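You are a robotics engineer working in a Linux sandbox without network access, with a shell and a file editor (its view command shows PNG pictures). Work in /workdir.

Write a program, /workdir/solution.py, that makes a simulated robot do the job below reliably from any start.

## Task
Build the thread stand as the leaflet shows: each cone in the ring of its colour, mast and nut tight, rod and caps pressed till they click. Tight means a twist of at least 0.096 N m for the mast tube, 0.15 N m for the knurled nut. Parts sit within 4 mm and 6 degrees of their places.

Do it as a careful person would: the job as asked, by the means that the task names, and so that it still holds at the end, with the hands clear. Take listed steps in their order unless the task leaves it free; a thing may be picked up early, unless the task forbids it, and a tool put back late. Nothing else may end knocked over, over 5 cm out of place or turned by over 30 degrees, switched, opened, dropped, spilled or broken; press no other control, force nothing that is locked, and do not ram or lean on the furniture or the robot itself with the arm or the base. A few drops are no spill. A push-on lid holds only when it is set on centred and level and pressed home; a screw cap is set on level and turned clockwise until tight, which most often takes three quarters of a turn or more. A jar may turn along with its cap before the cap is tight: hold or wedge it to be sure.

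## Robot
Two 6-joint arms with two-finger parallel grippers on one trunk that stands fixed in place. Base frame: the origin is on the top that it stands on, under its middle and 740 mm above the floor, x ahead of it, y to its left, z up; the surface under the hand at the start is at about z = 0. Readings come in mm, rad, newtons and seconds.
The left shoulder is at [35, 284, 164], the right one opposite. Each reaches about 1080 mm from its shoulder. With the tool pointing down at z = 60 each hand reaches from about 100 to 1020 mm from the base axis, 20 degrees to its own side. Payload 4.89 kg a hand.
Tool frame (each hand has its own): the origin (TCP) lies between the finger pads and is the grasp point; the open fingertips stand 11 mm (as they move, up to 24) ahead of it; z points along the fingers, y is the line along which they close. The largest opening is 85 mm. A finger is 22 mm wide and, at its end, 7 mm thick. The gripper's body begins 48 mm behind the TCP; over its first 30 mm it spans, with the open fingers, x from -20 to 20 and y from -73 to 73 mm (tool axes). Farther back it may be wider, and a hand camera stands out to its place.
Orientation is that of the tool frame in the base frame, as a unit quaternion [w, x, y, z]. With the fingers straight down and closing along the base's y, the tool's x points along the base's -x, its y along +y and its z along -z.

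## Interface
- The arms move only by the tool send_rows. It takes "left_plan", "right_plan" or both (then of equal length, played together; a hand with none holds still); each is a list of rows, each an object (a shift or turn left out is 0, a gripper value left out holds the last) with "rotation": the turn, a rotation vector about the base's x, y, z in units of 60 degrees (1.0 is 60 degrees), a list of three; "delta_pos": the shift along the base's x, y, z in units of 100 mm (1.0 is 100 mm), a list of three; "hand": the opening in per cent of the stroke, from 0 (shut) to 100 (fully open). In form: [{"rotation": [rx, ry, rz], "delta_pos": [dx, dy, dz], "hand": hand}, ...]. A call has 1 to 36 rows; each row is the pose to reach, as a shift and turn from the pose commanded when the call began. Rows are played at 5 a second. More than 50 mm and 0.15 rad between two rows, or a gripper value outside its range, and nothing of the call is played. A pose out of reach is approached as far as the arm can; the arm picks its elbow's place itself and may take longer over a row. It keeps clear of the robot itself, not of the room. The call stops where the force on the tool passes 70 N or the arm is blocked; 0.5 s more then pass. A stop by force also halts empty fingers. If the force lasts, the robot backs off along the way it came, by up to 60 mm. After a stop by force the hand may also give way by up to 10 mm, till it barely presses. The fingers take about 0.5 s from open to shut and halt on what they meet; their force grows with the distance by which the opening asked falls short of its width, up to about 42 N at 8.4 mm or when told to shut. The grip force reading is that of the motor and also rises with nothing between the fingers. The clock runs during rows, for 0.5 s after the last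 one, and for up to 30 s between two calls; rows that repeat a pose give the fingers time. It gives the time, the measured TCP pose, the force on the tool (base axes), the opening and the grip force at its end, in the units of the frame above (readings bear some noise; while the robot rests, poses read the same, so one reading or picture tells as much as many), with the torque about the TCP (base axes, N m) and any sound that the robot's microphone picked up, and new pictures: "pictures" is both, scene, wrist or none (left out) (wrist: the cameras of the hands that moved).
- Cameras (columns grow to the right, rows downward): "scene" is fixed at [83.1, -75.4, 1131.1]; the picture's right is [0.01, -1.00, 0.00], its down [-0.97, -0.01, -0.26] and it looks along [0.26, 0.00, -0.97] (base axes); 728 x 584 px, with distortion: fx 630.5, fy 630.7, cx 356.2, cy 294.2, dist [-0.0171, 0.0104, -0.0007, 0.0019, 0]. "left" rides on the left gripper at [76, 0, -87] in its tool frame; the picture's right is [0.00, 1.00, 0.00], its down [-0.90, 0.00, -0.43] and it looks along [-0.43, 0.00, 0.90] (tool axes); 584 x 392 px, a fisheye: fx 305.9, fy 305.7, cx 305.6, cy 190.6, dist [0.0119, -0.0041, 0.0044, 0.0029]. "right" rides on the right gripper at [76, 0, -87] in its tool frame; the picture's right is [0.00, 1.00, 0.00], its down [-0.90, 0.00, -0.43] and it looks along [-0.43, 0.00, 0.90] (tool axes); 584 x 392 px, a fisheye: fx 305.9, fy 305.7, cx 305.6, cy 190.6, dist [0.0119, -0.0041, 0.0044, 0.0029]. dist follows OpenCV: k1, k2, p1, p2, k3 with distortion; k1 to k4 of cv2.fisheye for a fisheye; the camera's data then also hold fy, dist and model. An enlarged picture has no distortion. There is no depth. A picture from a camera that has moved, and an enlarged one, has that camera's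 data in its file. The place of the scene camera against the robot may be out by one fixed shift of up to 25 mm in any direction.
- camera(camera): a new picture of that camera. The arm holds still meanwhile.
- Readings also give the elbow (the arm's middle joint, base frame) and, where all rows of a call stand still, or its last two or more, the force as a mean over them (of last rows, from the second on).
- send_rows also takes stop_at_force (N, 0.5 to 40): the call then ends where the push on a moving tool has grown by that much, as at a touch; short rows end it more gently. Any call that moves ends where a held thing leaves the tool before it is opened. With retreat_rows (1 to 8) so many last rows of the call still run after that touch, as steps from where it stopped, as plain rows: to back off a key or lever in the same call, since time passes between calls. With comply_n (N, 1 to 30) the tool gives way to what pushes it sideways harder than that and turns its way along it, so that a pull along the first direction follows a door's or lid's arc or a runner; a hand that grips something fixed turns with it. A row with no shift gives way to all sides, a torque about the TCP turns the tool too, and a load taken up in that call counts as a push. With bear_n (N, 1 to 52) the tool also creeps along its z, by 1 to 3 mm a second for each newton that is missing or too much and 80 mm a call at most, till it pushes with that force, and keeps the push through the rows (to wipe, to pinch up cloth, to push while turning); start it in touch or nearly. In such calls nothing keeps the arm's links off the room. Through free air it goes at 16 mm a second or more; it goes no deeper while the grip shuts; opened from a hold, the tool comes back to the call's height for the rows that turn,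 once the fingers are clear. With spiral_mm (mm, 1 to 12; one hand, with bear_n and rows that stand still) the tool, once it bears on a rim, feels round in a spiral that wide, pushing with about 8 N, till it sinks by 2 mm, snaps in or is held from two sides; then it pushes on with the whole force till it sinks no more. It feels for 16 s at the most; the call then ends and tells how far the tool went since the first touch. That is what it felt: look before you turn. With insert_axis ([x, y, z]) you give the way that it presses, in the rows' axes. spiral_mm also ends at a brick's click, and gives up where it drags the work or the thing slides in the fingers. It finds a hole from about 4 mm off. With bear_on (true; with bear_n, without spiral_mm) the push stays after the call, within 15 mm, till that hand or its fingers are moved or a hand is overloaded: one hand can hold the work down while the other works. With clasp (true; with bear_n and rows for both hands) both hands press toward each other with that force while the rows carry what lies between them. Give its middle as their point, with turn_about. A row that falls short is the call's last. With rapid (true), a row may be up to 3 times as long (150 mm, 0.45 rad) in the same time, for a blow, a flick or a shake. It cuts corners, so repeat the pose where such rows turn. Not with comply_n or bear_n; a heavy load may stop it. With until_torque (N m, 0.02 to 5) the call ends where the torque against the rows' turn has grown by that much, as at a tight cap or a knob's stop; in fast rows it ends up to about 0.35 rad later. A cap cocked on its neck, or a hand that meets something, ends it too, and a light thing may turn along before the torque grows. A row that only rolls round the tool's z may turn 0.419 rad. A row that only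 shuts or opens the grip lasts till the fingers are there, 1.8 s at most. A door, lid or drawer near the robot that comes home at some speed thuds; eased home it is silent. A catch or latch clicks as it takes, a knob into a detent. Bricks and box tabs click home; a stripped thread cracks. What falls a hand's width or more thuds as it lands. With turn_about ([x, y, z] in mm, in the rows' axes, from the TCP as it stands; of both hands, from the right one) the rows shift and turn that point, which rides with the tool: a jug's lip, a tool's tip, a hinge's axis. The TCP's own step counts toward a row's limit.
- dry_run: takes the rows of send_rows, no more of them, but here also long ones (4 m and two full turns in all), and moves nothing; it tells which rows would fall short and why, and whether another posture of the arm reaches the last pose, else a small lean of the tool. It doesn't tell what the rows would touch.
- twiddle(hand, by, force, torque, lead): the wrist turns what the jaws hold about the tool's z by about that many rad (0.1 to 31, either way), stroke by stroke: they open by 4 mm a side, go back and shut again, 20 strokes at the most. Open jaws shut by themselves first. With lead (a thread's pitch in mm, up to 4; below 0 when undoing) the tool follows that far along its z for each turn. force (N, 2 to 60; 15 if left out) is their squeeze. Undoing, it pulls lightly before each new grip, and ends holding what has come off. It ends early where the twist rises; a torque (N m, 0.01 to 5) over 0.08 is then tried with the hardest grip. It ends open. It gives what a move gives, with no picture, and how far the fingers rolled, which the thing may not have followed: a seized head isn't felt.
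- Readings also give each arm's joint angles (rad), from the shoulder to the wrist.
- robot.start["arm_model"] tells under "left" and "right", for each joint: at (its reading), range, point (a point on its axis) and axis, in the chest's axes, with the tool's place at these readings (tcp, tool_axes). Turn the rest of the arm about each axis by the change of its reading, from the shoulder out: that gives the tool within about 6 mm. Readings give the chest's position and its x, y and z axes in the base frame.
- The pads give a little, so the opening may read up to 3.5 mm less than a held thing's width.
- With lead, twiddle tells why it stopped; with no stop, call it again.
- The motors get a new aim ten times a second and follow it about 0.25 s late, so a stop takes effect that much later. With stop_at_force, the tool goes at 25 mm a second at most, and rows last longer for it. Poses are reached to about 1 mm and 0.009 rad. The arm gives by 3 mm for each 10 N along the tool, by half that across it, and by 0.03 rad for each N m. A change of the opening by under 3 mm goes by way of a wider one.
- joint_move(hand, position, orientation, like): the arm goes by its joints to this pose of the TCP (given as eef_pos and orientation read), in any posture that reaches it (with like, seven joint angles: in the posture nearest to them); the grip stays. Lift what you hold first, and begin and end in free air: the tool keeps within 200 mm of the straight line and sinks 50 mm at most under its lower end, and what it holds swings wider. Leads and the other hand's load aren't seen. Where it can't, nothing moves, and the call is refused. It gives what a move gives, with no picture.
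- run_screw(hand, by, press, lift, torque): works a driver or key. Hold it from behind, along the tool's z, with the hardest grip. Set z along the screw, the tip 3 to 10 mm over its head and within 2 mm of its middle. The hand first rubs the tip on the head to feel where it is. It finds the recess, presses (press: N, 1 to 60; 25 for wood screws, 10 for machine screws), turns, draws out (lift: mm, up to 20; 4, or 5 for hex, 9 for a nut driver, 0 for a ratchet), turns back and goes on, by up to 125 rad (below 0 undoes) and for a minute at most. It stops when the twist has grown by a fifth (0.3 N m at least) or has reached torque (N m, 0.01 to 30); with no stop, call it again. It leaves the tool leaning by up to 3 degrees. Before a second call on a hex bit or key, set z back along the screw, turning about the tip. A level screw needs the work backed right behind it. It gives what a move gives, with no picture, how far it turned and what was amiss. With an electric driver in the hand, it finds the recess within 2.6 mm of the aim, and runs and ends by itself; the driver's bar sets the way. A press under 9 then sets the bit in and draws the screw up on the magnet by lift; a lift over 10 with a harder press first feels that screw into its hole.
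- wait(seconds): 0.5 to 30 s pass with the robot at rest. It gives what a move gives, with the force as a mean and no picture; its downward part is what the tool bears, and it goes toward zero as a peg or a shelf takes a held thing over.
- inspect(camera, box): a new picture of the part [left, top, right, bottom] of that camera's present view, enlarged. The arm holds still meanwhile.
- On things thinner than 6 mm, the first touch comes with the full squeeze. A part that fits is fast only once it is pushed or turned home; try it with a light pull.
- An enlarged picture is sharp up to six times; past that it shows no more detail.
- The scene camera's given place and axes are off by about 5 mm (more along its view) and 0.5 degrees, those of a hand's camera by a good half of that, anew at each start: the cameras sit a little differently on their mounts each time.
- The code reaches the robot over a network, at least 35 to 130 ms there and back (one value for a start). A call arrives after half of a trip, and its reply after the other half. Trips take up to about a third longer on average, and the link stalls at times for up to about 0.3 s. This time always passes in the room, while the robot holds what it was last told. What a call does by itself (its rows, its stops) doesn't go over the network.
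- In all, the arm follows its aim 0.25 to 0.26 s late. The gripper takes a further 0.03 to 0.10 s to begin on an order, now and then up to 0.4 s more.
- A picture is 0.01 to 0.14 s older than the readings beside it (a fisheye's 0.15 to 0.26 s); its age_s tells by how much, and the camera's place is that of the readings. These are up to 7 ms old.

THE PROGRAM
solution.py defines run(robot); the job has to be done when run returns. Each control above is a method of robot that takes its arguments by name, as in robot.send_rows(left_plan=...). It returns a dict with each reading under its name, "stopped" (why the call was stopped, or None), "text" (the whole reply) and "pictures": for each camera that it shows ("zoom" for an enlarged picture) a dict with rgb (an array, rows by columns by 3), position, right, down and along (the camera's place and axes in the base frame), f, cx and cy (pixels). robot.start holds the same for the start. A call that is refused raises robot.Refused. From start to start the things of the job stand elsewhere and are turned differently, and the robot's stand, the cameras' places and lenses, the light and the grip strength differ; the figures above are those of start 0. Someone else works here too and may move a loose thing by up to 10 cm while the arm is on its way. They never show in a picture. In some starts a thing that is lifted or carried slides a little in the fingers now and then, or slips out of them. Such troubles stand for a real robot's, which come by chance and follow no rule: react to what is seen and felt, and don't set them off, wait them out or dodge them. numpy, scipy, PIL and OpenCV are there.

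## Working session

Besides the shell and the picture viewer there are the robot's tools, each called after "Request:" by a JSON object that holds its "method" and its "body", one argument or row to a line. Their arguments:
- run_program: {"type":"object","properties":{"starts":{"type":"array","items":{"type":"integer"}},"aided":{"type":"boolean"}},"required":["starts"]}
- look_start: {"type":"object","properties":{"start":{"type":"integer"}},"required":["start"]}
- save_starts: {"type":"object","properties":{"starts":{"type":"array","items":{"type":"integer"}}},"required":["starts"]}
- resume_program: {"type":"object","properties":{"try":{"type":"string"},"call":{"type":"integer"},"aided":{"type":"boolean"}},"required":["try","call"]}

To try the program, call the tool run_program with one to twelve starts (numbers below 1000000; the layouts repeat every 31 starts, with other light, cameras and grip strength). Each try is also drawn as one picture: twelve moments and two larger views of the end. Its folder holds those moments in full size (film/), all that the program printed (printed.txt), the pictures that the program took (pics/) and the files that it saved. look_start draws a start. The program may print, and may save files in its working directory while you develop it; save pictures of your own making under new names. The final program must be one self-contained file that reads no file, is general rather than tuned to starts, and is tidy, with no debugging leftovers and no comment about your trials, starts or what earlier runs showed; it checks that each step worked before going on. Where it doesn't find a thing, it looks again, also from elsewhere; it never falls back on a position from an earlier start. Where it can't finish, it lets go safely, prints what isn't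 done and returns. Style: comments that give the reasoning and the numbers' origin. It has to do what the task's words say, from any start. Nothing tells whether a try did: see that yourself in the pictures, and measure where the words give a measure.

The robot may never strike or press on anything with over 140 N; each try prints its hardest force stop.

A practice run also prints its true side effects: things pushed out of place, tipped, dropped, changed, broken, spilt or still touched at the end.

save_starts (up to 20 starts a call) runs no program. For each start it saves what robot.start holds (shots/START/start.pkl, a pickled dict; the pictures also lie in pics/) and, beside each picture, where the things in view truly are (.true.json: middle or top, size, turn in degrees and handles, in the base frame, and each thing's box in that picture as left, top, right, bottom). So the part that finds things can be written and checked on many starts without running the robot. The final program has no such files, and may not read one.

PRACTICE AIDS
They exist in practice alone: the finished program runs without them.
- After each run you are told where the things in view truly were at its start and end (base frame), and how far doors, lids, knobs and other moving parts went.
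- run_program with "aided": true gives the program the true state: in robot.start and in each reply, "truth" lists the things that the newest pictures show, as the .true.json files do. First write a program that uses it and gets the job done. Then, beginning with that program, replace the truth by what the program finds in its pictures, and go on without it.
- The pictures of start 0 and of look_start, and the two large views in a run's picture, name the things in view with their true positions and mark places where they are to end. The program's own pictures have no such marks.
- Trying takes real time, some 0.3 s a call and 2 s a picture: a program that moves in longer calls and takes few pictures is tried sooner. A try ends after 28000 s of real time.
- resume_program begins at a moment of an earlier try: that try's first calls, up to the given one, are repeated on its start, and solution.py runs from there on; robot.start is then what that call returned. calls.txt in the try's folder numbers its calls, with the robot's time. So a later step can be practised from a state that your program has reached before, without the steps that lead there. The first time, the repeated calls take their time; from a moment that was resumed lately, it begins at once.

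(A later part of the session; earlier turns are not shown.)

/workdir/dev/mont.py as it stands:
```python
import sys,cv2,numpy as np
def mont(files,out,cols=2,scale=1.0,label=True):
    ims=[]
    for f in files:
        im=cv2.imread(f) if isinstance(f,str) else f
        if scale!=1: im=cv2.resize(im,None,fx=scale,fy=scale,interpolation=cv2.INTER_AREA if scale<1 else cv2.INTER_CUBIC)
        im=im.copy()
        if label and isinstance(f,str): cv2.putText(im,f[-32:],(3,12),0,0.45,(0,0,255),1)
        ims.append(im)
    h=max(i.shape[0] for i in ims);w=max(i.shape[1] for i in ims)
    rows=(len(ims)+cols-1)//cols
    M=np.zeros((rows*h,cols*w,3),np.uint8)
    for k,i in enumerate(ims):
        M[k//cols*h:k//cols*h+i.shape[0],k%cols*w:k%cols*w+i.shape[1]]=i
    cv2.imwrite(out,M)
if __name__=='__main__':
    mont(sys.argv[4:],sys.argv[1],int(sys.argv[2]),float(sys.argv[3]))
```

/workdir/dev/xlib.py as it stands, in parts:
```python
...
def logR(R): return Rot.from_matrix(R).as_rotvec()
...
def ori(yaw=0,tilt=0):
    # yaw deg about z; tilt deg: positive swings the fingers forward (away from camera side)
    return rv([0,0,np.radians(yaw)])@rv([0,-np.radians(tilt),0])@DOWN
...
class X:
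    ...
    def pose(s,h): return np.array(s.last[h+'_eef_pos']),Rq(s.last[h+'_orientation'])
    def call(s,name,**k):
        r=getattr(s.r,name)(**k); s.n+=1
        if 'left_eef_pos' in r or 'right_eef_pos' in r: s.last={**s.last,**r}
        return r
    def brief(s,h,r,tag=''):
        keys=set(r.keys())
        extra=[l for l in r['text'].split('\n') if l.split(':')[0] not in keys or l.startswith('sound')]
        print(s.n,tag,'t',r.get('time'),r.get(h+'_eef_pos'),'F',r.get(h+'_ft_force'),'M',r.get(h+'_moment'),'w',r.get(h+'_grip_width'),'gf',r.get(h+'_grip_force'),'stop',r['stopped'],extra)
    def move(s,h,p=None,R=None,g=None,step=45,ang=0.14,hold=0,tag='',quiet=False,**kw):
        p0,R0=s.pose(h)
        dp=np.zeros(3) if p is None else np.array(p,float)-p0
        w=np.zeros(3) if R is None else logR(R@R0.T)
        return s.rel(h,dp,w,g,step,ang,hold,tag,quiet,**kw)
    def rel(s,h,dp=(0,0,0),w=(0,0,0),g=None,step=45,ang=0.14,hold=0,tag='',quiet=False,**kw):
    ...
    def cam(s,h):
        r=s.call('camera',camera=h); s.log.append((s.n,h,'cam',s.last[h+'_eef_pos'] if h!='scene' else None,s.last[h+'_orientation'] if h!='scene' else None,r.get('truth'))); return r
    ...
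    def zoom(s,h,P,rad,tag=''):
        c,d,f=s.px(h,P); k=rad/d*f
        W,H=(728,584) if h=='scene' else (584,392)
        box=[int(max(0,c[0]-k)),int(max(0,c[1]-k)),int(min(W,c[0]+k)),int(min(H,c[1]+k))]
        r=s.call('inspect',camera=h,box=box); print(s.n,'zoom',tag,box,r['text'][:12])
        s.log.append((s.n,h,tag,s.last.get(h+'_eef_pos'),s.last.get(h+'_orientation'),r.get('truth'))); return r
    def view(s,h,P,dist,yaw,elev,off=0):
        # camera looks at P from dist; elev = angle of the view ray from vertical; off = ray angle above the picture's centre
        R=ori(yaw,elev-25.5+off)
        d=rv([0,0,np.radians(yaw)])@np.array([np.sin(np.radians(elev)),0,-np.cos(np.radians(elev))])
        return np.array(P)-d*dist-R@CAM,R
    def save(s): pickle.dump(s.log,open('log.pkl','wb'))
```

View /workdir/v/a.png

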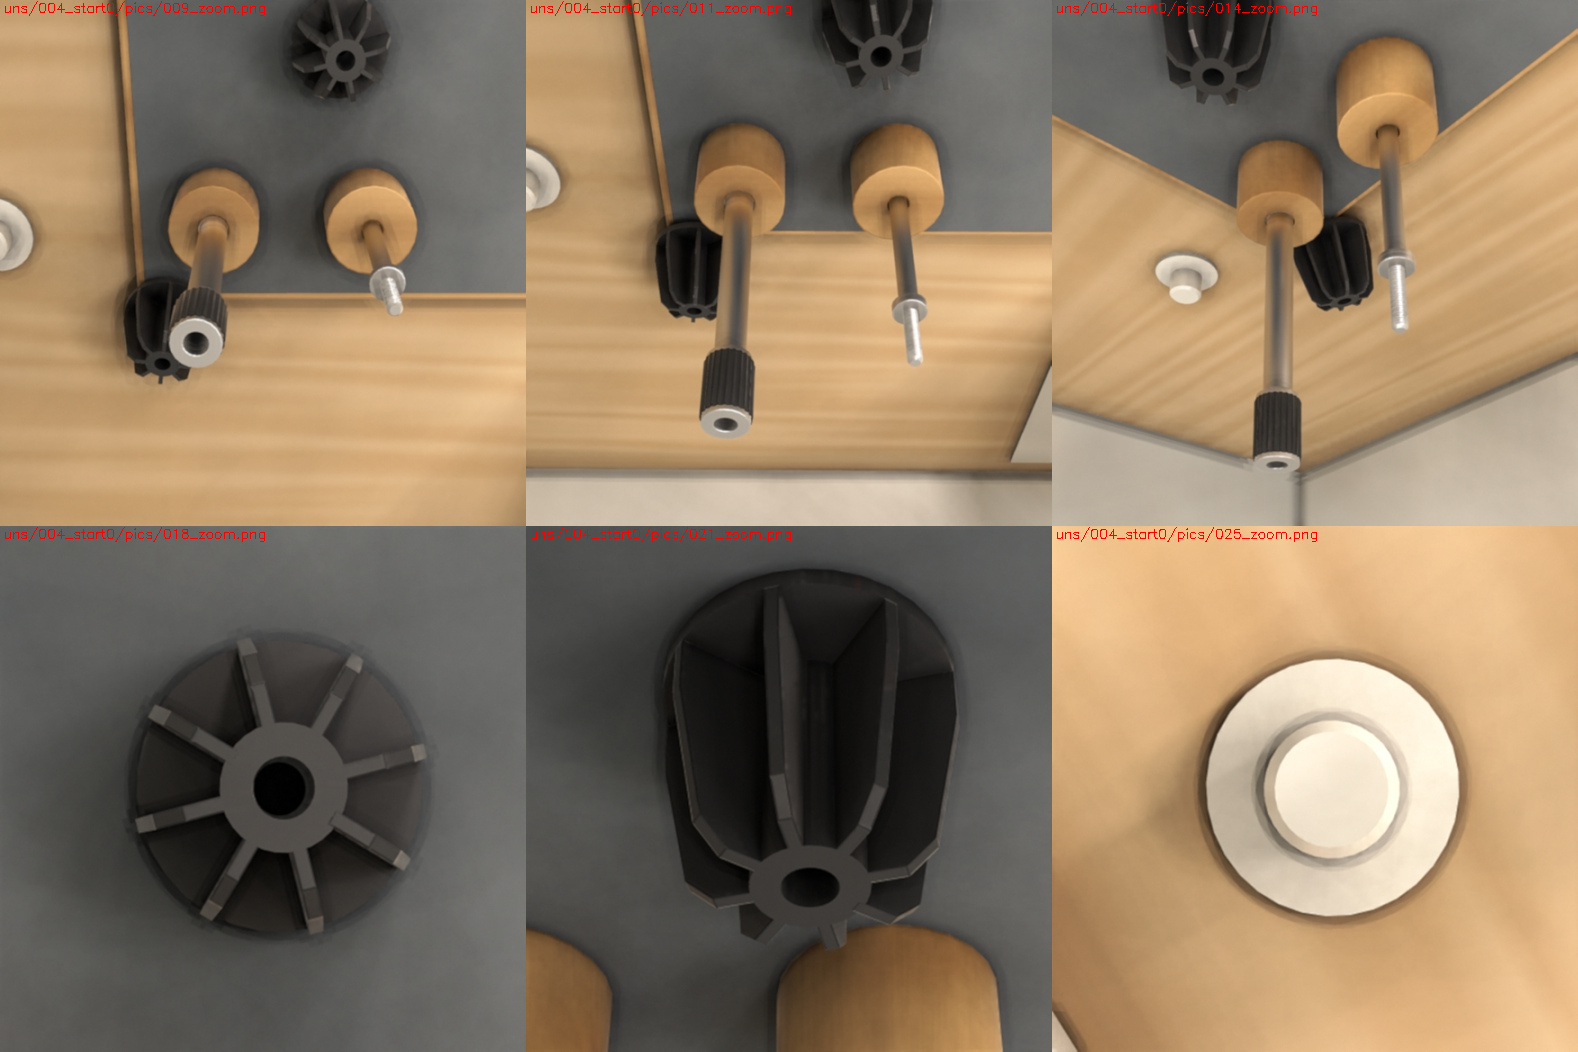

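View /workdir/v/b.png

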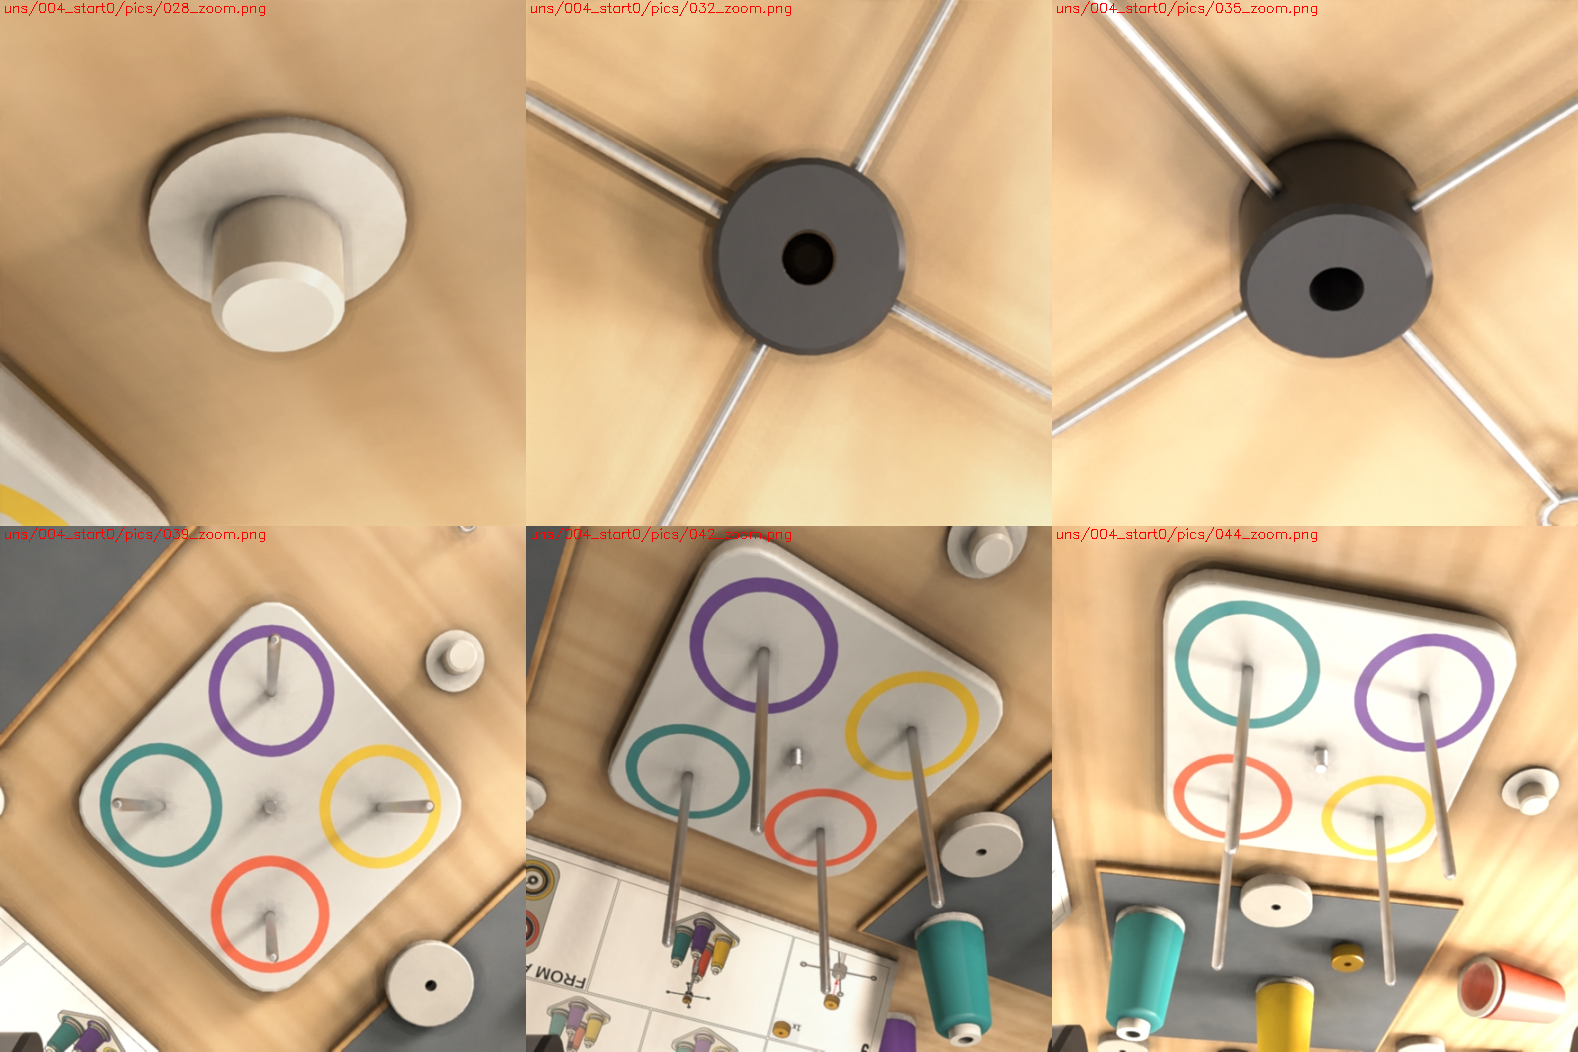

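View /workdir/v/c.png

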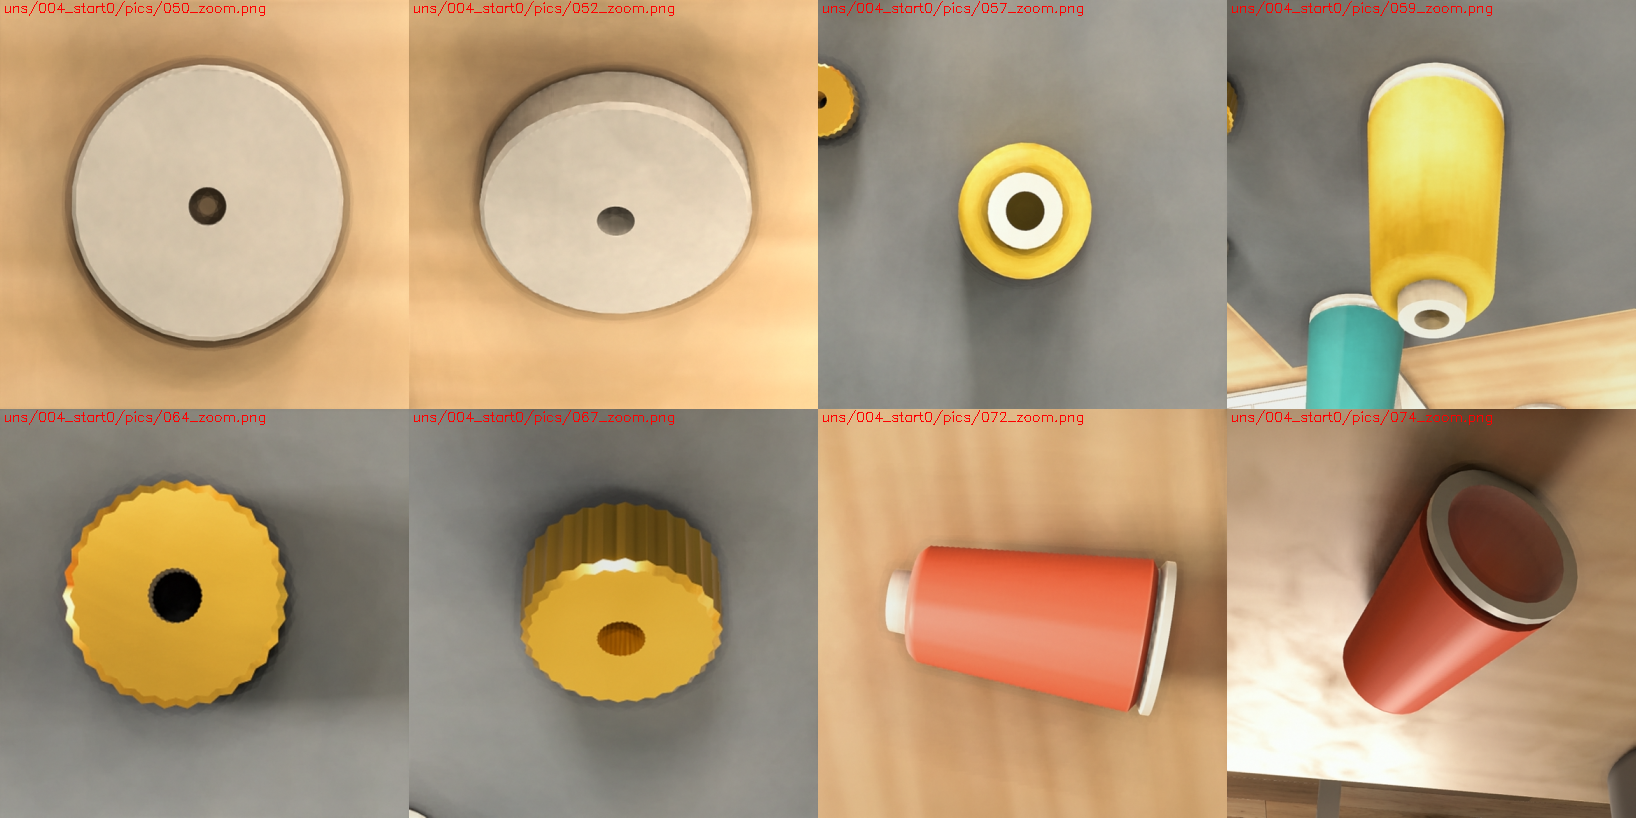

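```bash
cd /workdir; cat runs/004_start0/pics/039_zoom.json; echo; cat > dev/x2.py <<'E'
import sys
def run(robot):
    sys.stdout=open('out.txt','w',buffering=1)
    x=X(robot); t=time.time()
    B=[t for t in robot.start['truth'] if 'base' in t['name']][0]['centre'][:2]+[12]
    x.move('left',[400,450,330],ori(0)); x.move('right',[400,-400,330],ori(0))
    h='right'
    for i in range(3): x.brief(h,x.call('wait',seconds=0.5),'wait')
    for d in ([0.3,0,0],)*5+([-0.3,0,0],)*6+([0,0.3,0],)*5+([0,-.3,0],)*6+([0,0,.3],)*4+([0,0,-.3],)*4:
        x.rel(h,d,tag=str(d))
    for d in ([20,0,0],[-20,0,0],[0,20,0],[0,-20,0],[0,0,20],[0,0,-20],[0,0,-40],[0,0,40]):
        x.rel(h,d,step=10,tag=str(d)); x.brief(h,x.call('wait',seconds=0.5),'wait'); print(x.last[h+'_orientation'])
    for h,sg in (('right',1),('left',-1)):
        for (dist,yaw,el,off) in [(330,45,0,10),(330,0,25,10),(330,-45,25,10),(330,45,35,10),(330,90,25,10),(330,135,20,10),(450,135,0,10),(450,45,20,0),(330,45,-10,15)]:
            p,R=x.view(h,B,dist+30,yaw*sg,el,off=off)
            x.move(h,p,R,hold=4)
            x.zoom(h,B,125,'base')
            x.brief(h,x.call('wait',seconds=0.5),'wait')
        x.cam(h)
        x.move(h,[400,-450*sg,330],ori(0))
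    x.save()
E
cat dev/xlib.py dev/x2.py > solution.py
```

```text
{"position": [369.3, -70.5, 440.7], "right": [-0.7068, 0.7073, 0.01], "down": [0.6978, 0.6949, 0.174], "along": [0.1162, 0.13, -0.9847], "f": 744.8, "cx": 301.3, "cy": 452.2, "age_s": 0.193}
```

Request:
{"method": "run_program", "body": {
  "starts": [0],
  "aided": true
}}

```text
start 0: the program ran to its end; ended at 126 s after 109 calls; force stops 0; side effects: none; picture: runs/005_start0/film.png
truly, at the start (base frame, mm): thread stand base middle [367.0, -70.0, 71.0], turned -90.0 degrees; felt pad middle [509.0, 397.0, 6.0], turned 0.0 degrees; cone holder middle [524.0, -491.0, 24.0], turned -10.0 degrees; thread cone middle [134.0, 179.0, 23.0], turned 58.0 degrees; felt pad middle [374.0, 84.0, 14.0], turned -16.0 degrees; cone holder middle [156.0, -302.0, 19.0], turned 66.0 degrees; thread cone middle [472.0, 142.0, 58.0], turned 77.0 degrees; felt pad middle [383.0, 423.0, 6.0], turned -98.0 degrees; cone holder middle [395.0, -410.0, 27.0], turned -31.0 degrees; thread cone middle [347.0, 234.0, 58.0], turned 60.0 degrees; felt pad middle [176.0, 349.0, 6.0], turned -121.0 degrees; cone holder middle [308.0, -303.0, 27.0], turned 83.0 degrees; thread cone middle [647.0, 213.0, 50.0], turned 88.0 degrees; thread guide middle [135.0, -163.0, 8.0], turned -74.0 degrees; spool cap middle [223.0, -51.0, 9.0], turned -23.0 degrees; spool cap middle [480.0, -572.0, 9.0], turned 60.0 degrees
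truly, at the end (base frame, mm): thread stand base middle [367.0, -70.0, 71.0], turned -90.0 degrees; felt pad middle [509.0, 397.0, 6.0], turned 0.0 degrees; cone holder middle [524.0, -491.0, 24.0], turned -10.0 degrees; thread cone middle [134.0, 179.0, 23.0], turned 58.0 degrees; felt pad middle [374.0, 84.0, 14.0], turned -16.0 degrees; cone holder middle [156.0, -302.0, 19.0], turned 66.0 degrees; thread cone middle [472.0, 142.0, 58.0], turned 77.0 degrees; felt pad middle [383.0, 423.0, 6.0], turned -98.0 degrees; cone holder middle [395.0, -410.0, 27.0], turned -31.0 degrees; thread cone middle [347.0, 234.0, 58.0], turned 60.0 degrees; felt pad middle [176.0, 349.0, 6.0], turned -121.0 degrees; cone holder middle [308.0, -303.0, 27.0], turned 83.0 degrees; thread cone middle [647.0, 213.0, 50.0], turned 88.0 degrees; thread guide middle [135.0, -163.0, 8.0], turned -74.0 degrees; spool cap middle [223.0, -51.0, 9.0], turned -23.0 degrees; spool cap middle [480.0, -572.0, 9.0], turned 60.0 degrees
```

```bash
cd /workdir; sed 's/ F .*stop None/ /' runs/005_start0/out.txt | head -75
```

```text
1  t 2.0 [398.3, 448.9, 330.4]  []
2  t 3.5 [397.9, -398.3, 330.0]  []
3 wait t 4.6 [398.6, -398.6, 330.1]  []
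4 wait t 5.7 [398.6, -398.6, 330.2]  []
5 wait t 6.7 [398.6, -398.6, 330.2]  []
6 [0.3, 0, 0] t 7.5 [399.6, -399.5, 330.1]  []
7 [0.3, 0, 0] t 8.3 [400.5, -400.4, 330.2]  []
8 [0.3, 0, 0] t 9.0 [400.2, -400.0, 330.3]  []
9 [0.3, 0, 0] t 9.8 [400.2, -400.0, 330.3]  []
10 [0.3, 0, 0] t 10.6 [401.2, -400.1, 330.1]  []
11 [-0.3, 0, 0] t 11.3 [400.9, -400.1, 330.2]  []
12 [-0.3, 0, 0] t 12.1 [400.9, -400.1, 330.2]  []
13 [-0.3, 0, 0] t 12.9 [400.9, -400.1, 330.2]  []
14 [-0.3, 0, 0] t 13.7 [400.9, -400.1, 330.2]  []
15 [-0.3, 0, 0] t 14.4 [399.7, -400.1, 330.1]  []
16 [-0.3, 0, 0] t 15.2 [399.7, -400.0, 330.1]  []
17 [0, 0.3, 0] t 16.0 [399.7, -400.1, 330.1]  []
18 [0, 0.3, 0] t 16.7 [400.0, -399.1, 330.2]  []
19 [0, 0.3, 0] t 17.5 [400.0, -399.1, 330.2]  []
20 [0, 0.3, 0] t 18.3 [400.0, -399.1, 330.2]  []
21 [0, 0.3, 0] t 19.1 [400.0, -399.1, 330.2]  []
22 [0, -0.3, 0] t 19.8 [400.0, -399.1, 330.2]  []
23 [0, -0.3, 0] t 20.6 [400.0, -399.1, 330.2]  []
24 [0, -0.3, 0] t 21.4 [400.0, -399.1, 330.2]  []
25 [0, -0.3, 0] t 22.1 [399.6, -400.3, 330.0]  []
26 [0, -0.3, 0] t 22.9 [399.6, -400.2, 330.0]  []
27 [0, -0.3, 0] t 23.7 [398.8, -399.9, 329.9]  []
28 [0, 0, 0.3] t 24.4 [398.8, -399.9, 329.9]  []
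29 [0, 0, 0.3] t 25.2 [399.9, -400.0, 330.1]  []
30 [0, 0, 0.3] t 26.0 [399.8, -400.0, 330.9]  []
31 [0, 0, 0.3] t 26.7 [399.8, -400.0, 330.9]  []
32 [0, 0, -0.3] t 27.5 [399.8, -400.0, 330.9]  []
33 [0, 0, -0.3] t 28.3 [399.8, -400.0, 330.9]  []
34 [0, 0, -0.3] t 29.1 [398.9, -399.9, 330.9]  []
35 [0, 0, -0.3] t 29.8 [398.9, -401.0, 329.9]  []
36 [20, 0, 0] t 30.8 [419.5, -401.6, 328.9]  []
37 wait t 31.8 [419.4, -401.6, 328.9]  []
[0.0, 0.0, 1.0, 0.0]
38 [-20, 0, 0] t 32.8 [399.5, -401.1, 330.7]  []
39 wait t 33.9 [399.6, -401.1, 330.7]  []
[0.0, 0.0, 1.0, 0.0]
40 [0, 20, 0] t 34.9 [398.4, -381.0, 330.6]  []
41 wait t 35.9 [398.4, -381.1, 330.5]  []
[0.0, 0.0, 1.0, 0.0]
42 [0, -20, 0] t 36.9 [398.3, -400.7, 330.8]  []
43 wait t 38.0 [398.4, -400.5, 330.8]  []
[0.0, 0.0, 1.0, 0.0]
44 [0, 0, 20] t 38.9 [398.6, -400.7, 350.8]  []
45 wait t 40.0 [398.5, -400.6, 350.5]  []
[0.0, 0.0, 1.0, 0.0]
46 [0, 0, -20] t 40.9 [399.5, -400.5, 331.0]  []
47 wait t 42.0 [399.5, -400.5, 331.2]  []
[0.0, 0.0, 1.0, 0.0]
48 [0, 0, -40] t 43.4 [400.7, -399.7, 290.3]  []
49 wait t 44.4 [400.5, -399.6, 290.4]  []
[0.0, 0.0, 1.0, 0.0]
50 [0, 0, 40] t 45.8 [399.3, -400.3, 330.3]  []
51 wait t 46.8 [399.4, -400.3, 330.2]  []
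[0.0, 0.0, 1.0, 0.0]
52  t 50.0 [401.6, -34.5, 268.2]  []
53 zoom base [199, 30, 411, 242] 2.39 times; 
54 wait t 51.1 [401.6, -34.5, 268.2]  []
55  t 53.9 [305.2, -72.0, 265.2]  []
56 zoom base [200, 30, 413, 243] 2.38 times; 
57 wait t 55.0 [305.2, -72.0, 265.2]  []
58  t 57.6 [321.4, -24.2, 263.9]  []
59 zoom base [198, 32, 411, 245] 2.39 times; 
60 wait t 58.7 [321.4, -24.2, 263.9]  []
61  t 62.5 [293.5, -144.3, 251.4]  []
62 zoom base [200, 28, 412, 240] 2.39 times; 
63 wait t 63.6 [293.5, -144.3, 251.3]  []
64  t 66.2 [366.3, -133.1, 264.0]  []
65 zoom base [198, 32, 411, 244] 2.39 times; 
66 wait t 67.3 [366.3, -133.1, 264.0]  []
67  t 69.9 [396.5, -98.5, 269.0]  []
```

```bash
cd /workdir; cat > dev/vx.py <<'E'
import numpy as np, cv2, json, glob
from scipy.spatial.transform import Rotation as Rot
from scipy.optimize import least_squares
from scipy.ndimage import map_coordinates, gaussian_filter1d
def rv(v): return Rot.from_rotvec(v).as_matrix()
class V:
    def __init__(s,f):
        d=json.load(open(f.replace('.png','.json'))); s.d=d; s.name=f
        s.bgr=cv2.imread(f); s.rgb=s.bgr[...,::-1].astype(np.float32)
        s.p0=np.array(d['position']); A=np.array([d['right'],d['down'],d['along']]); u,_,vt=np.linalg.svd(A); s.A0=u@vt
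        s.f=d['f']; s.c=np.array([d['cx'],d['cy']]); s.corr(np.zeros(6))
    def corr(s,c):
        s.p=s.p0+s.A0.T@c[:3]; s.A=rv(c[3:6])@s.A0
        if len(c)>6: s.f=s.d['f']*(1+c[6])
    def proj(s,P):
        v=(np.asarray(P,float)-s.p)@s.A.T; return s.c+s.f*v[...,:2]/v[...,2:]
    def ray(s,px):
        q=(np.asarray(px,float)-s.c)/s.f; d=np.concatenate([q,np.ones(q.shape[:-1]+(1,))],-1)@s.A; return d/np.linalg.norm(d,axis=-1,keepdims=True)
    def hit(s,px,z):
        d=s.ray(px); return s.p+d*((z-s.p[2])/d[...,2:])
    def samp(s,px):
        px=np.asarray(px); return np.stack([map_coordinates(s.rgb[...,k],[px[...,1],px[...,0]],order=1,mode='nearest') for k in range(3)],-1)
def ringpts(v,c,r0=26,r1=43):
    a=np.linspace(0,2*np.pi,90,endpoint=False); rr=np.arange(r0,r1,0.1)
    P=np.array(c)+np.stack([np.cos(a)[:,None]*rr,np.sin(a)[:,None]*rr,0*a[:,None]*rr],-1)
    I=v.samp(v.proj(P)).min(-1); g=gaussian_filter1d(I,4,axis=1,order=1)
    i0=g.argmin(1);i1=g.argmax(1); w=rr[i1]-rr[i0]; ok=abs(w-np.median(w))<0.5
    k=np.arange(90)
    return v.proj(P[k,i0])[ok],v.proj(P[k,i1])[ok]
def tri(vs,pxs):
    A=np.zeros((3,3));b=np.zeros(3)
    for v,px in zip(vs,pxs):
        d=v.ray(px);M=np.eye(3)-np.outer(d,d);A+=M;b+=M@v.p
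    P=np.linalg.solve(A,b); return P,[np.round(v.proj(P)-px,1) for v,px in zip(vs,pxs)]
E
cat > dev/cal.py <<'E'
import sys; sys.path.insert(0,'dev')
from vx import *
np.set_printoptions(precision=3,suppress=True,linewidth=150)
fs=sorted(glob.glob('runs/005_start0/pics/*zoom.png'))
S=np.array([[1,1],[-1,1],[-1,-1],[1,-1]])
for h,ff in (('right',fs[:9]),('left',fs[9:])):
    vs=[V(f) for f in ff]
    def cen(x):
        c,s=np.cos(x[2]),np.sin(x[2]); return np.c_[x[:2]+x[4]*S@np.array([[c,s],[-s,c]]),np.full(4,x[3])]
    for usef in (0,1):
      x=np.r_[367,-70,0,12,48,31,38,np.zeros(7)]
      for it in range(3):
        for v in vs: v.corr(x[7:])
        E=[[ringpts(v,c) for c in cen(x)] for v in vs]
        def res(x,vs=vs,E=E):
            o=[]
            for v,e in zip(vs,E):
                v.corr(np.r_[x[7:13],x[13]*usef])
                for c,(a,b) in zip(cen(x),e):
                    o+= [np.linalg.norm(v.hit(a,x[3])-c,axis=1)-x[5],np.linalg.norm(v.hit(b,x[3])-c,axis=1)-x[6]]
            return np.concatenate(o)
        r=least_squares(res,x,loss='soft_l1',f_scale=0.2,x_scale='jac'); x=r.x
      print(h,x[:7],x[7:10],np.degrees(x[10:13]),x[13],'rms',np.sqrt(np.mean(r.fun**2)),np.median(abs(r.fun)))
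      if not usef:
        np.save(f'dev/cal0_{h}.npy',x[7:13])
        for v,e in zip(vs,E):
          q=least_squares(lambda y:res(np.r_[y,x[4:]],[v],[e]),x[:4],loss='soft_l1',f_scale=0.2); print('   ',(q.x-x[:4])*[1,1,57.3,1],np.median(abs(q.fun)).round(3))
E
python3 dev/cal.py
```

```text
right [368.228 -70.312  -0.004  17.149  47.939  31.033  37.73 ] [-4.071  1.389  1.698] [ 0.362 -0.214 -0.374] 0.0 rms 0.22939900022216736 0.12818052954737524
    [ 0.218 -0.208 -0.029 -0.058] 0.043
    [-0.024  0.06   0.008 -0.046] 0.08
    [ 0.119 -0.067 -0.001 -0.384] 0.092
    [-0.166  0.13   0.04   0.193] 0.109
    [-0.062 -0.227  0.027  0.1  ] 0.066
    [-0.244 -0.046  0.019  0.089] 0.054
    [ 0.149  0.104 -0.027 -0.227] 0.039
    [-0.168 -0.091 -0.03   0.584] 0.055
    [ 0.073 -0.074 -0.02  -0.08 ] 0.046
right [368.219 -70.314  -0.004  17.108  47.922  31.021  37.717] [-4.063  1.339  1.154] [ 0.363 -0.213 -0.373] 0.0020262957523635326 rms 0.221772775523101 0.11582525916596609
left [367.445 -69.692  -0.004  16.761  48.013  31.03   37.842] [ 0.306  2.498 -6.403] [ 0.304  0.178 -0.07 ] 0.0 rms 0.12468603232483191 0.05897731847254306
    [-0.033 -0.074  0.013 -0.115] 0.035
    [-0.058  0.153 -0.024  0.038] 0.051
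    [-0.007 -0.105  0.002  0.118] 0.042
    [ 0.109 -0.156 -0.029 -0.103] 0.066
    [ 0.052 -0.004  0.005 -0.447] 0.051
    [ 0.006 -0.115  0.003  0.033] 0.045
    [-0.05   0.063  0.005  0.111] 0.033
    [-0.037  0.079  0.007  0.275] 0.046
    [-0.021 -0.022  0.004  0.029] 0.041
left [367.438 -69.691  -0.004  16.722  47.995  31.02   37.83 ] [ 0.306  2.456 -6.811] [ 0.304  0.179 -0.072] 0.0015788953552143385 rms 0.12424169182742352 0.07209661699001657
```

```bash
cd /workdir; cat > dev/meas.py <<'E'
import sys; sys.path.insert(0,'dev')
from vx import *
from mont import mont
np.set_printoptions(precision=2,suppress=True,linewidth=150)
def L(n,h):
    v=V(f'runs/004_start0/pics/{n:03d}_zoom.png'); v.corr(np.load(f'dev/cal0_{h}.npy')); return v
def a(px,col,row,sc): return (np.array(px)-np.array([col,row])*int(round(584*sc)))/sc
m=[L(n,'right') for n in (9,11,14)]
def T(name,vs,px):
    P,e=tri(vs,px); print(name,P,np.abs(e).max()); return P
mt=T('mast top',m,[a((196,343),0,0,.9),a((726,423),1,0,.9),a((1277,464),2,0,.9)])
rt=T('rod top',m,[a((396,309),0,0,.9),a((915,360),1,0,.9),a((1400,326),2,0,.9)])
T('rod collar',m,[a((387,282),0,0,.9),a((909,310),1,0,.9),a((1397,268),2,0,.9)])
T('block1',m,[a((213,229),0,0,.9),a((740,202),1,0,.9),a((1280,219),2,0,.9)])
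T('block2',m,[a((371,229),0,0,.9),a((898,203),1,0,.9),a((1388,131),2,0,.9)])
b=[L(n,'right') for n in (39,42,44)]
T('purple tip',b,[a((274,638),0,1,.9),a((758,829),1,1,.9),a((1451,876),2,1,.9)])
T('yellow tip',b,[a((429,806),0,1,.9),a((938,903),1,1,.9),a((1390,982),2,1,.9)])
T('stud',b,[a((271,806),0,1,.9),a((797,767),1,1,.9),a((1320,768),2,1,.9)])
ims=[]
def fit(name,vs,xy,circ,z0):
    x=np.r_[xy,np.array([c[:2] for c in circ],float).ravel()]
    ang=np.linspace(0,2*np.pi,120,endpoint=False)
    for rng in (9,5,3,2):
        E=[]
        for v in vs:
            for k,c in enumerate(circ):
                r,z=x[2+2*k:4+2*k]; u=np.c_[np.cos(ang),np.sin(ang),0*ang]; P=np.r_[x[:2],z+z0]+r*u
                d=v.p-P; d/=np.linalg.norm(d,axis=1)[:,None]; f=(u*d).sum(1)
                ok={'f':f>-2,'n':f>0.1,'b':f<0.05,'m':f>-.25}[c[2]]
                q=v.proj(P); t=np.roll(q,-1,0)-np.roll(q,1,0); n=np.c_[t[:,1],-t[:,0]]; n/=np.linalg.norm(n,axis=1)[:,None]
                s=np.arange(-rng-3,rng+3.01,0.2); I=v.samp(q[:,None]+s[None,:,None]*n[:,None]); g=np.linalg.norm(gaussian_filter1d(I,4,axis=1,order=1),axis=-1); g[:,abs(s)>rng]=0
                E.append((v,k,(q+s[g.argmax(1)][:,None]*n)[ok]))
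        def res(x): return np.concatenate([np.linalg.norm(v.hit(e,x[3+2*k]+z0)[:,:2]-x[:2],axis=1)-x[2+2*k] for v,k,e in E])
        if rng==9: x[:2]=least_squares(lambda y:res(np.r_[y,x[2:]]),x[:2],loss='cauchy',f_scale=0.3).x
        else: x0=x.copy(); x=least_squares(lambda y:np.r_[res(y),0.1*(y-x0)],x,loss='cauchy',f_scale=0.15).x
    print(name,x[:2],[(round(float(r),2),round(float(z),2)) for r,z in x[2:].reshape(-1,2)])
    v=vs[-1]; im=v.bgr.copy()
    for r,z in x[2:].reshape(-1,2):
        for q in v.proj(np.r_[x[:2],z+z0]+r*np.c_[np.cos(ang),np.sin(ang),0*ang])[::2]: cv2.circle(im,tuple(int(round(t)) for t in q),1,(255,0,255),-1)
    ims.append(im)
fit('pad',[L(50,'left'),L(52,'left')],[383.4,423],[(28,11.3,'b'),(3.8,12,'f'),(28,0.5,'n')],0)
fit('cone',[L(57,'left'),L(59,'left')],T('c',[L(57,'left'),L(59,'left')],[a((1025,210),2,0,.7),a((1431.5,320),3,0,.7)])[:2],[(11,100,'f'),(5.7,100,'f'),(20.7,88,'b'),(28,0,'n'),(27,7,'n'),(11.3,92,'n')],8)
fit('nut',[L(64,'left'),L(67,'left')],T('c',[L(64,'left'),L(67,'left')],[a((175,596),0,1,.7),a((621,639),1,1,.7)])[:2],[(13.7,11.5,'b'),(3.3,12,'f'),(13.7,0.5,'n')],8)
fit('holder',[L(18,'right'),L(21,'right')],T('c',[L(18,'right'),L(21,'right')],[a((283,788),0,1,.9),a((810,887),1,1,.9)])[:2],[(3.7,38,'f'),(7.4,38,'f'),(21,0,'m')],8)
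fit('cap',[L(25,'right'),L(28,'right')],T('c',[L(25,'right'),L(28,'right')],[a((1332,789),2,1,.9),a((278,314),0,0,.9)])[:2],[(9,17.3,'f'),(7.7,18.5,'f'),(18,3,'m'),(18,0,'n'),(9,3,'n')],0)
fit('hub',[L(32,'right'),L(35,'right')],T('c',[L(32,'right'),L(35,'right')],[a((809,257),1,0,.9),a((1336,288),2,0,.9)])[:2],[(13,15,'b'),(3.7,16,'f'),(13,0.5,'n'),(12,16,'n')],0)
fit('mast',m,mt[:2],[(9,0,'b'),(4.3,0,'f'),(9,-26,'n')],mt[2])
fit('rod',m,rt[:2],[(3,0,'b'),(7,-28,'f')],rt[2])
mont(ims,'v/a.png',4,0.7)
E
python3 dev/meas.py
```

```text
mast top [ 468.08 -465.49  158.08] 1.4
rod top [ 468.1  -395.12  128.65] 1.6
rod collar [ 467.78 -395.21  103.61] 2.0
block1 [ 467.71 -464.33   37.65] 2.3
block2 [ 467.7  -394.52   38.55] 2.2
purple tip [ 318.69 -117.6   142.2 ] 1.4
yellow tip [320.39 -21.26 141.85] 0.2
stud [367.1  -69.2   29.87] 1.0
pad [383.18 422.83] [(28.03, 10.93), (3.87, 11.96), (28.03, 0.81)]
c [347.28 234.03 107.41] 0.1
cone [347.56 233.94] [(11.58, 99.01), (5.95, 99.02), (21.61, 87.48), (28.12, -2.01), (28.16, 6.24), (11.97, 90.93)]
c [303.26 151.02  24.6 ] 0.9
nut [303.11 151.1 ] [(14.28, 11.41), (3.45, 11.91), (13.62, 1.14)]
c [ 396.57 -411.21   47.07] 0.7
holder [ 396.51 -411.18] [(3.83, 39.19), (7.98, 39.15), (21.14, 1.49)]
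c [225.25 -51.66  19.65] 0.4
cap [225.34 -51.61] [(8.95, 18.47), (7.44, 19.94), (18.08, 2.07), (17.45, 0.16), (8.73, 4.41)]
c [ 136.43 -163.63   16.13] 2.2
hub [ 136.17 -163.61] [(12.52, 15.67), (3.63, 16.17), (13.08, 0.1), (12.0, 16.13)]
mast [ 468.2  -465.87] [(9.25, -0.28), (4.18, 0.42), (9.27, -27.38)]
rod [ 467.99 -395.47] [(2.39, 1.26), (6.97, -24.59)]
```

View /workdir/v/a.png

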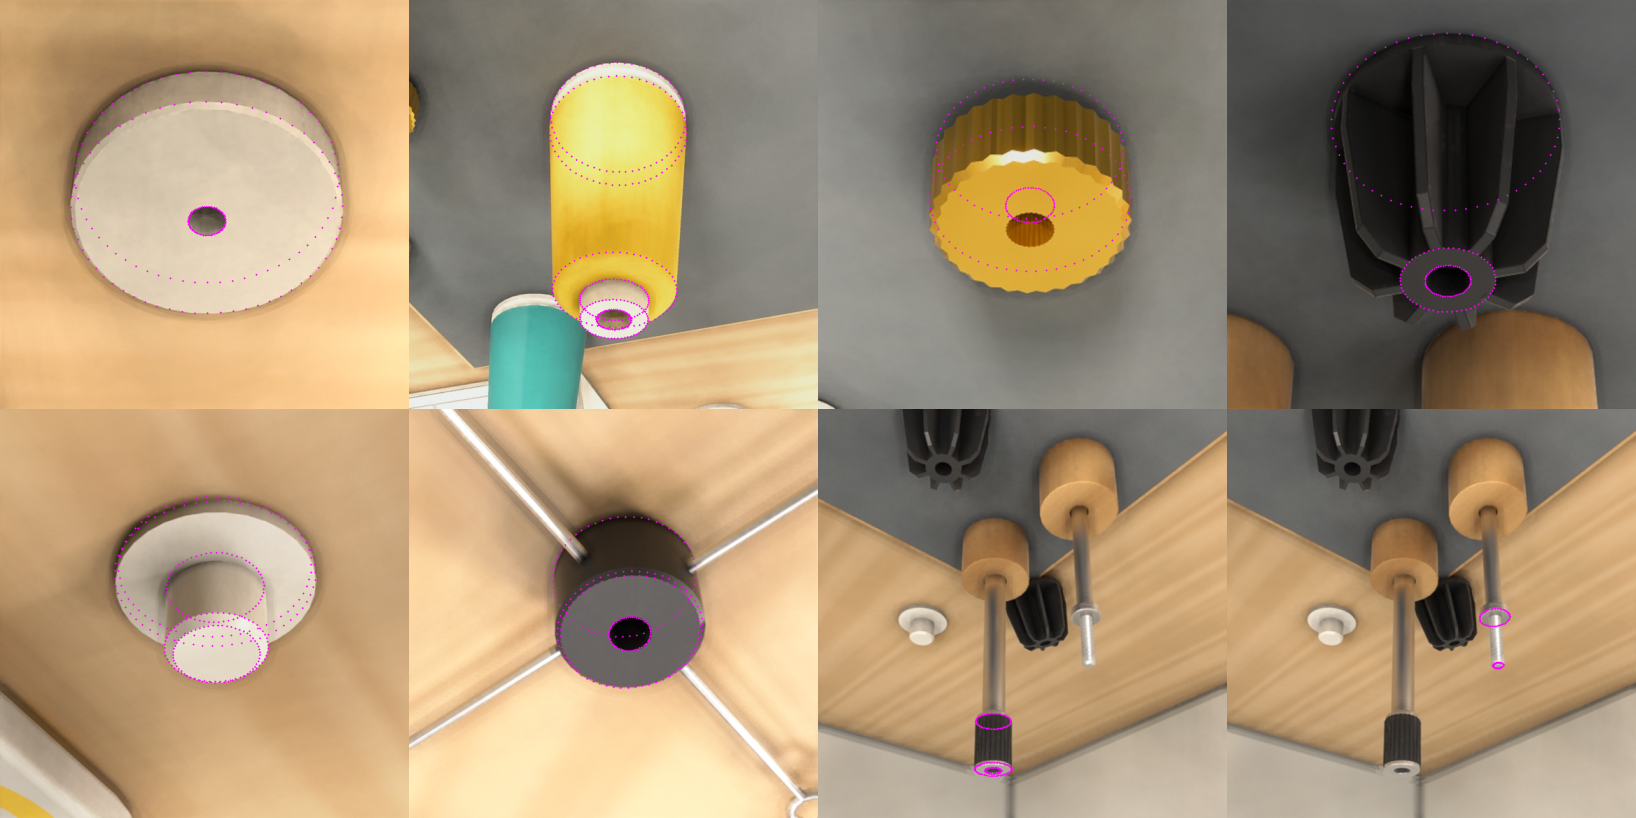

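```bash
cd /workdir
cat >> dev/xlib.py <<'E'
    def servo(s,h,p,R=None,tol=0.35,tag=''):
        p=np.array(p,float)
        r=s.move(h,p,R,hold=2,quiet=True)
        for i in range(12):
            q,Rn=s.pose(h); e=p-q
            if np.hypot(*e[:2])<tol and abs(e[2])<0.8: break
            r=s.rel(h,e*0.6,(0,0,0) if R is None else 0.6*logR(R@Rn.T),quiet=True)
        s.brief(h,r,tag+' servo%d'%i)
    def grip(s,h,g,tag='grip'): return s.rel(h,g=g,hold=2,tag=tag)
    def pick(s,h,xy,z,R,w,zup=300):
        s.move(h,[*s.pose(h)[0][:2],zup],quiet=True); s.move(h,[*xy,zup],R,g=w,quiet=True); s.move(h,[*xy,z+35],R,quiet=True); s.servo(h,[*xy,z],R)
        s.grip(h,0); s.rel(h,[0,0,40],step=10,tag='lift'); s.move(h,[*xy,zup],tag='up',hold=2)
import sys
def out(): sys.stdout=open('out.txt','w',buffering=1)
E
cat > dev/x3.py <<'E'
def run(robot):
    out(); x=X(robot); x.scene=robot.start['pictures']['scene']
    x.move('left',[400,450,330],ori(0)); h='right'; R=ori(0)
    x.pick(h,[468.1,-465.7],156,R,45,330)
    p,_=x.pose(h); x.zoom(h,p-[0,0,50],70,'held')
    B=np.array([368.2,-70.3]); R=ori(0)
    x.move(h,[*B,330],R); x.servo(h,[*B,156-8+30+4],R)
    x.zoom(h,[*B,35],25,'hover')
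    x.rel(h,[0,0,-18],step=1,stop_at_force=4,tag='down')
    x.zoom(h,[*B,35],25,'hover')
    for i in range(4):
        r=x.call('twiddle',hand=h,by=6.28,force=30,torque=0.12,lead=1.25); x.brief(h,r,'tw')
        x.zoom(h,[*B,35],25,'hover')
        if 'twist' in r['text'] and 'no stop' not in r['text'] and i>0: break
    x.grip(h,50); x.rel(h,[0,0,150]); x.cam(h); x.move(h,[400,-400,330],ori(0))
    h='left'; B=np.array([367.45,-69.7])
    x.pick(h,[383.2,422.8],21.5,R,80,220)
    p,_=x.pose(h); x.zoom(h,p-[0,0,15],40,'held')
    S=B+[48.2,47.8]; x.move(h,[*S,220],R); x.servo(h,[*S,142+21.5+4],R)
    x.zoom(h,[*S,150],40,'hover')
    x.rel(h,[0,0,-90],step=2,stop_at_force=3,tag='down')
    x.cam(h)
    x.grip(h,66); x.brief(h,x.call('wait',seconds=1)); x.move(h,[*S,220]); x.cam(h)
    x.save()
E
cat dev/xlib.py dev/x3.py > solution.py
```

```text
(no output)
```

Request:
{"method": "run_program", "body": {
  "starts": [0],
  "aided": true
}}

```text
start 0: the program ran to its end; ended at 201 s after 90 calls; force stops 0; side effects: none; picture: runs/006_start0/film.png
truly, at the start (base frame, mm): thread stand base middle [367.0, -70.0, 71.0], turned -90.0 degrees; felt pad middle [509.0, 397.0, 6.0], turned 0.0 degrees; cone holder middle [524.0, -491.0, 24.0], turned -10.0 degrees; thread cone middle [134.0, 179.0, 23.0], turned 58.0 degrees; felt pad middle [374.0, 84.0, 14.0], turned -16.0 degrees; cone holder middle [156.0, -302.0, 19.0], turned 66.0 degrees; thread cone middle [472.0, 142.0, 58.0], turned 77.0 degrees; felt pad middle [383.0, 423.0, 6.0], turned -98.0 degrees; cone holder middle [395.0, -410.0, 27.0], turned -31.0 degrees; thread cone middle [347.0, 234.0, 58.0], turned 60.0 degrees; felt pad middle [176.0, 349.0, 6.0],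 turned -121.0 degrees; cone holder middle [308.0, -303.0, 27.0], turned 83.0 degrees; thread cone middle [647.0, 213.0, 50.0], turned 88.0 degrees; thread guide middle [135.0, -163.0, 8.0], turned -74.0 degrees; spool cap middle [223.0, -51.0, 9.0], turned -23.0 degrees; spool cap middle [480.0, -572.0, 9.0], turned 60.0 degrees
truly, at the end (base frame, mm): thread stand base middle [367.0, -70.0, 71.0], turned -90.0 degrees; felt pad middle [509.0, 397.0, 6.0], turned 0.0 degrees; cone holder middle [524.0, -491.0, 24.0], turned -10.0 degrees; thread cone middle [134.0, 179.0, 23.0], turned 58.0 degrees; felt pad middle [374.0, 84.0, 14.0], turned -16.0 degrees; cone holder middle [156.0, -302.0, 19.0], turned 66.0 degrees; thread cone middle [472.0, 142.0, 58.0], turned 77.0 degrees; felt pad middle [415.0, -22.0, 22.0], turned -101.0 degrees; cone holder middle [395.0, -410.0, 27.0], turned -31.0 degrees; thread cone middle [347.0, 234.0, 58.0], turned 60.0 degrees; felt pad middle [176.0, 349.0, 6.0], turned -121.0 degrees; cone holder middle [308.0, -303.0, 27.0], turned 83.0 degrees; thread cone middle [647.0, 213.0, 50.0], turned 88.0 degrees; thread guide middle [135.0, -163.0, 8.0], turned -74.0 degrees; spool cap middle [223.0, -51.0, 9.0], turned -23.0 degrees; spool cap middle [480.0, -572.0, 9.0], turned 60.0 degrees
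```

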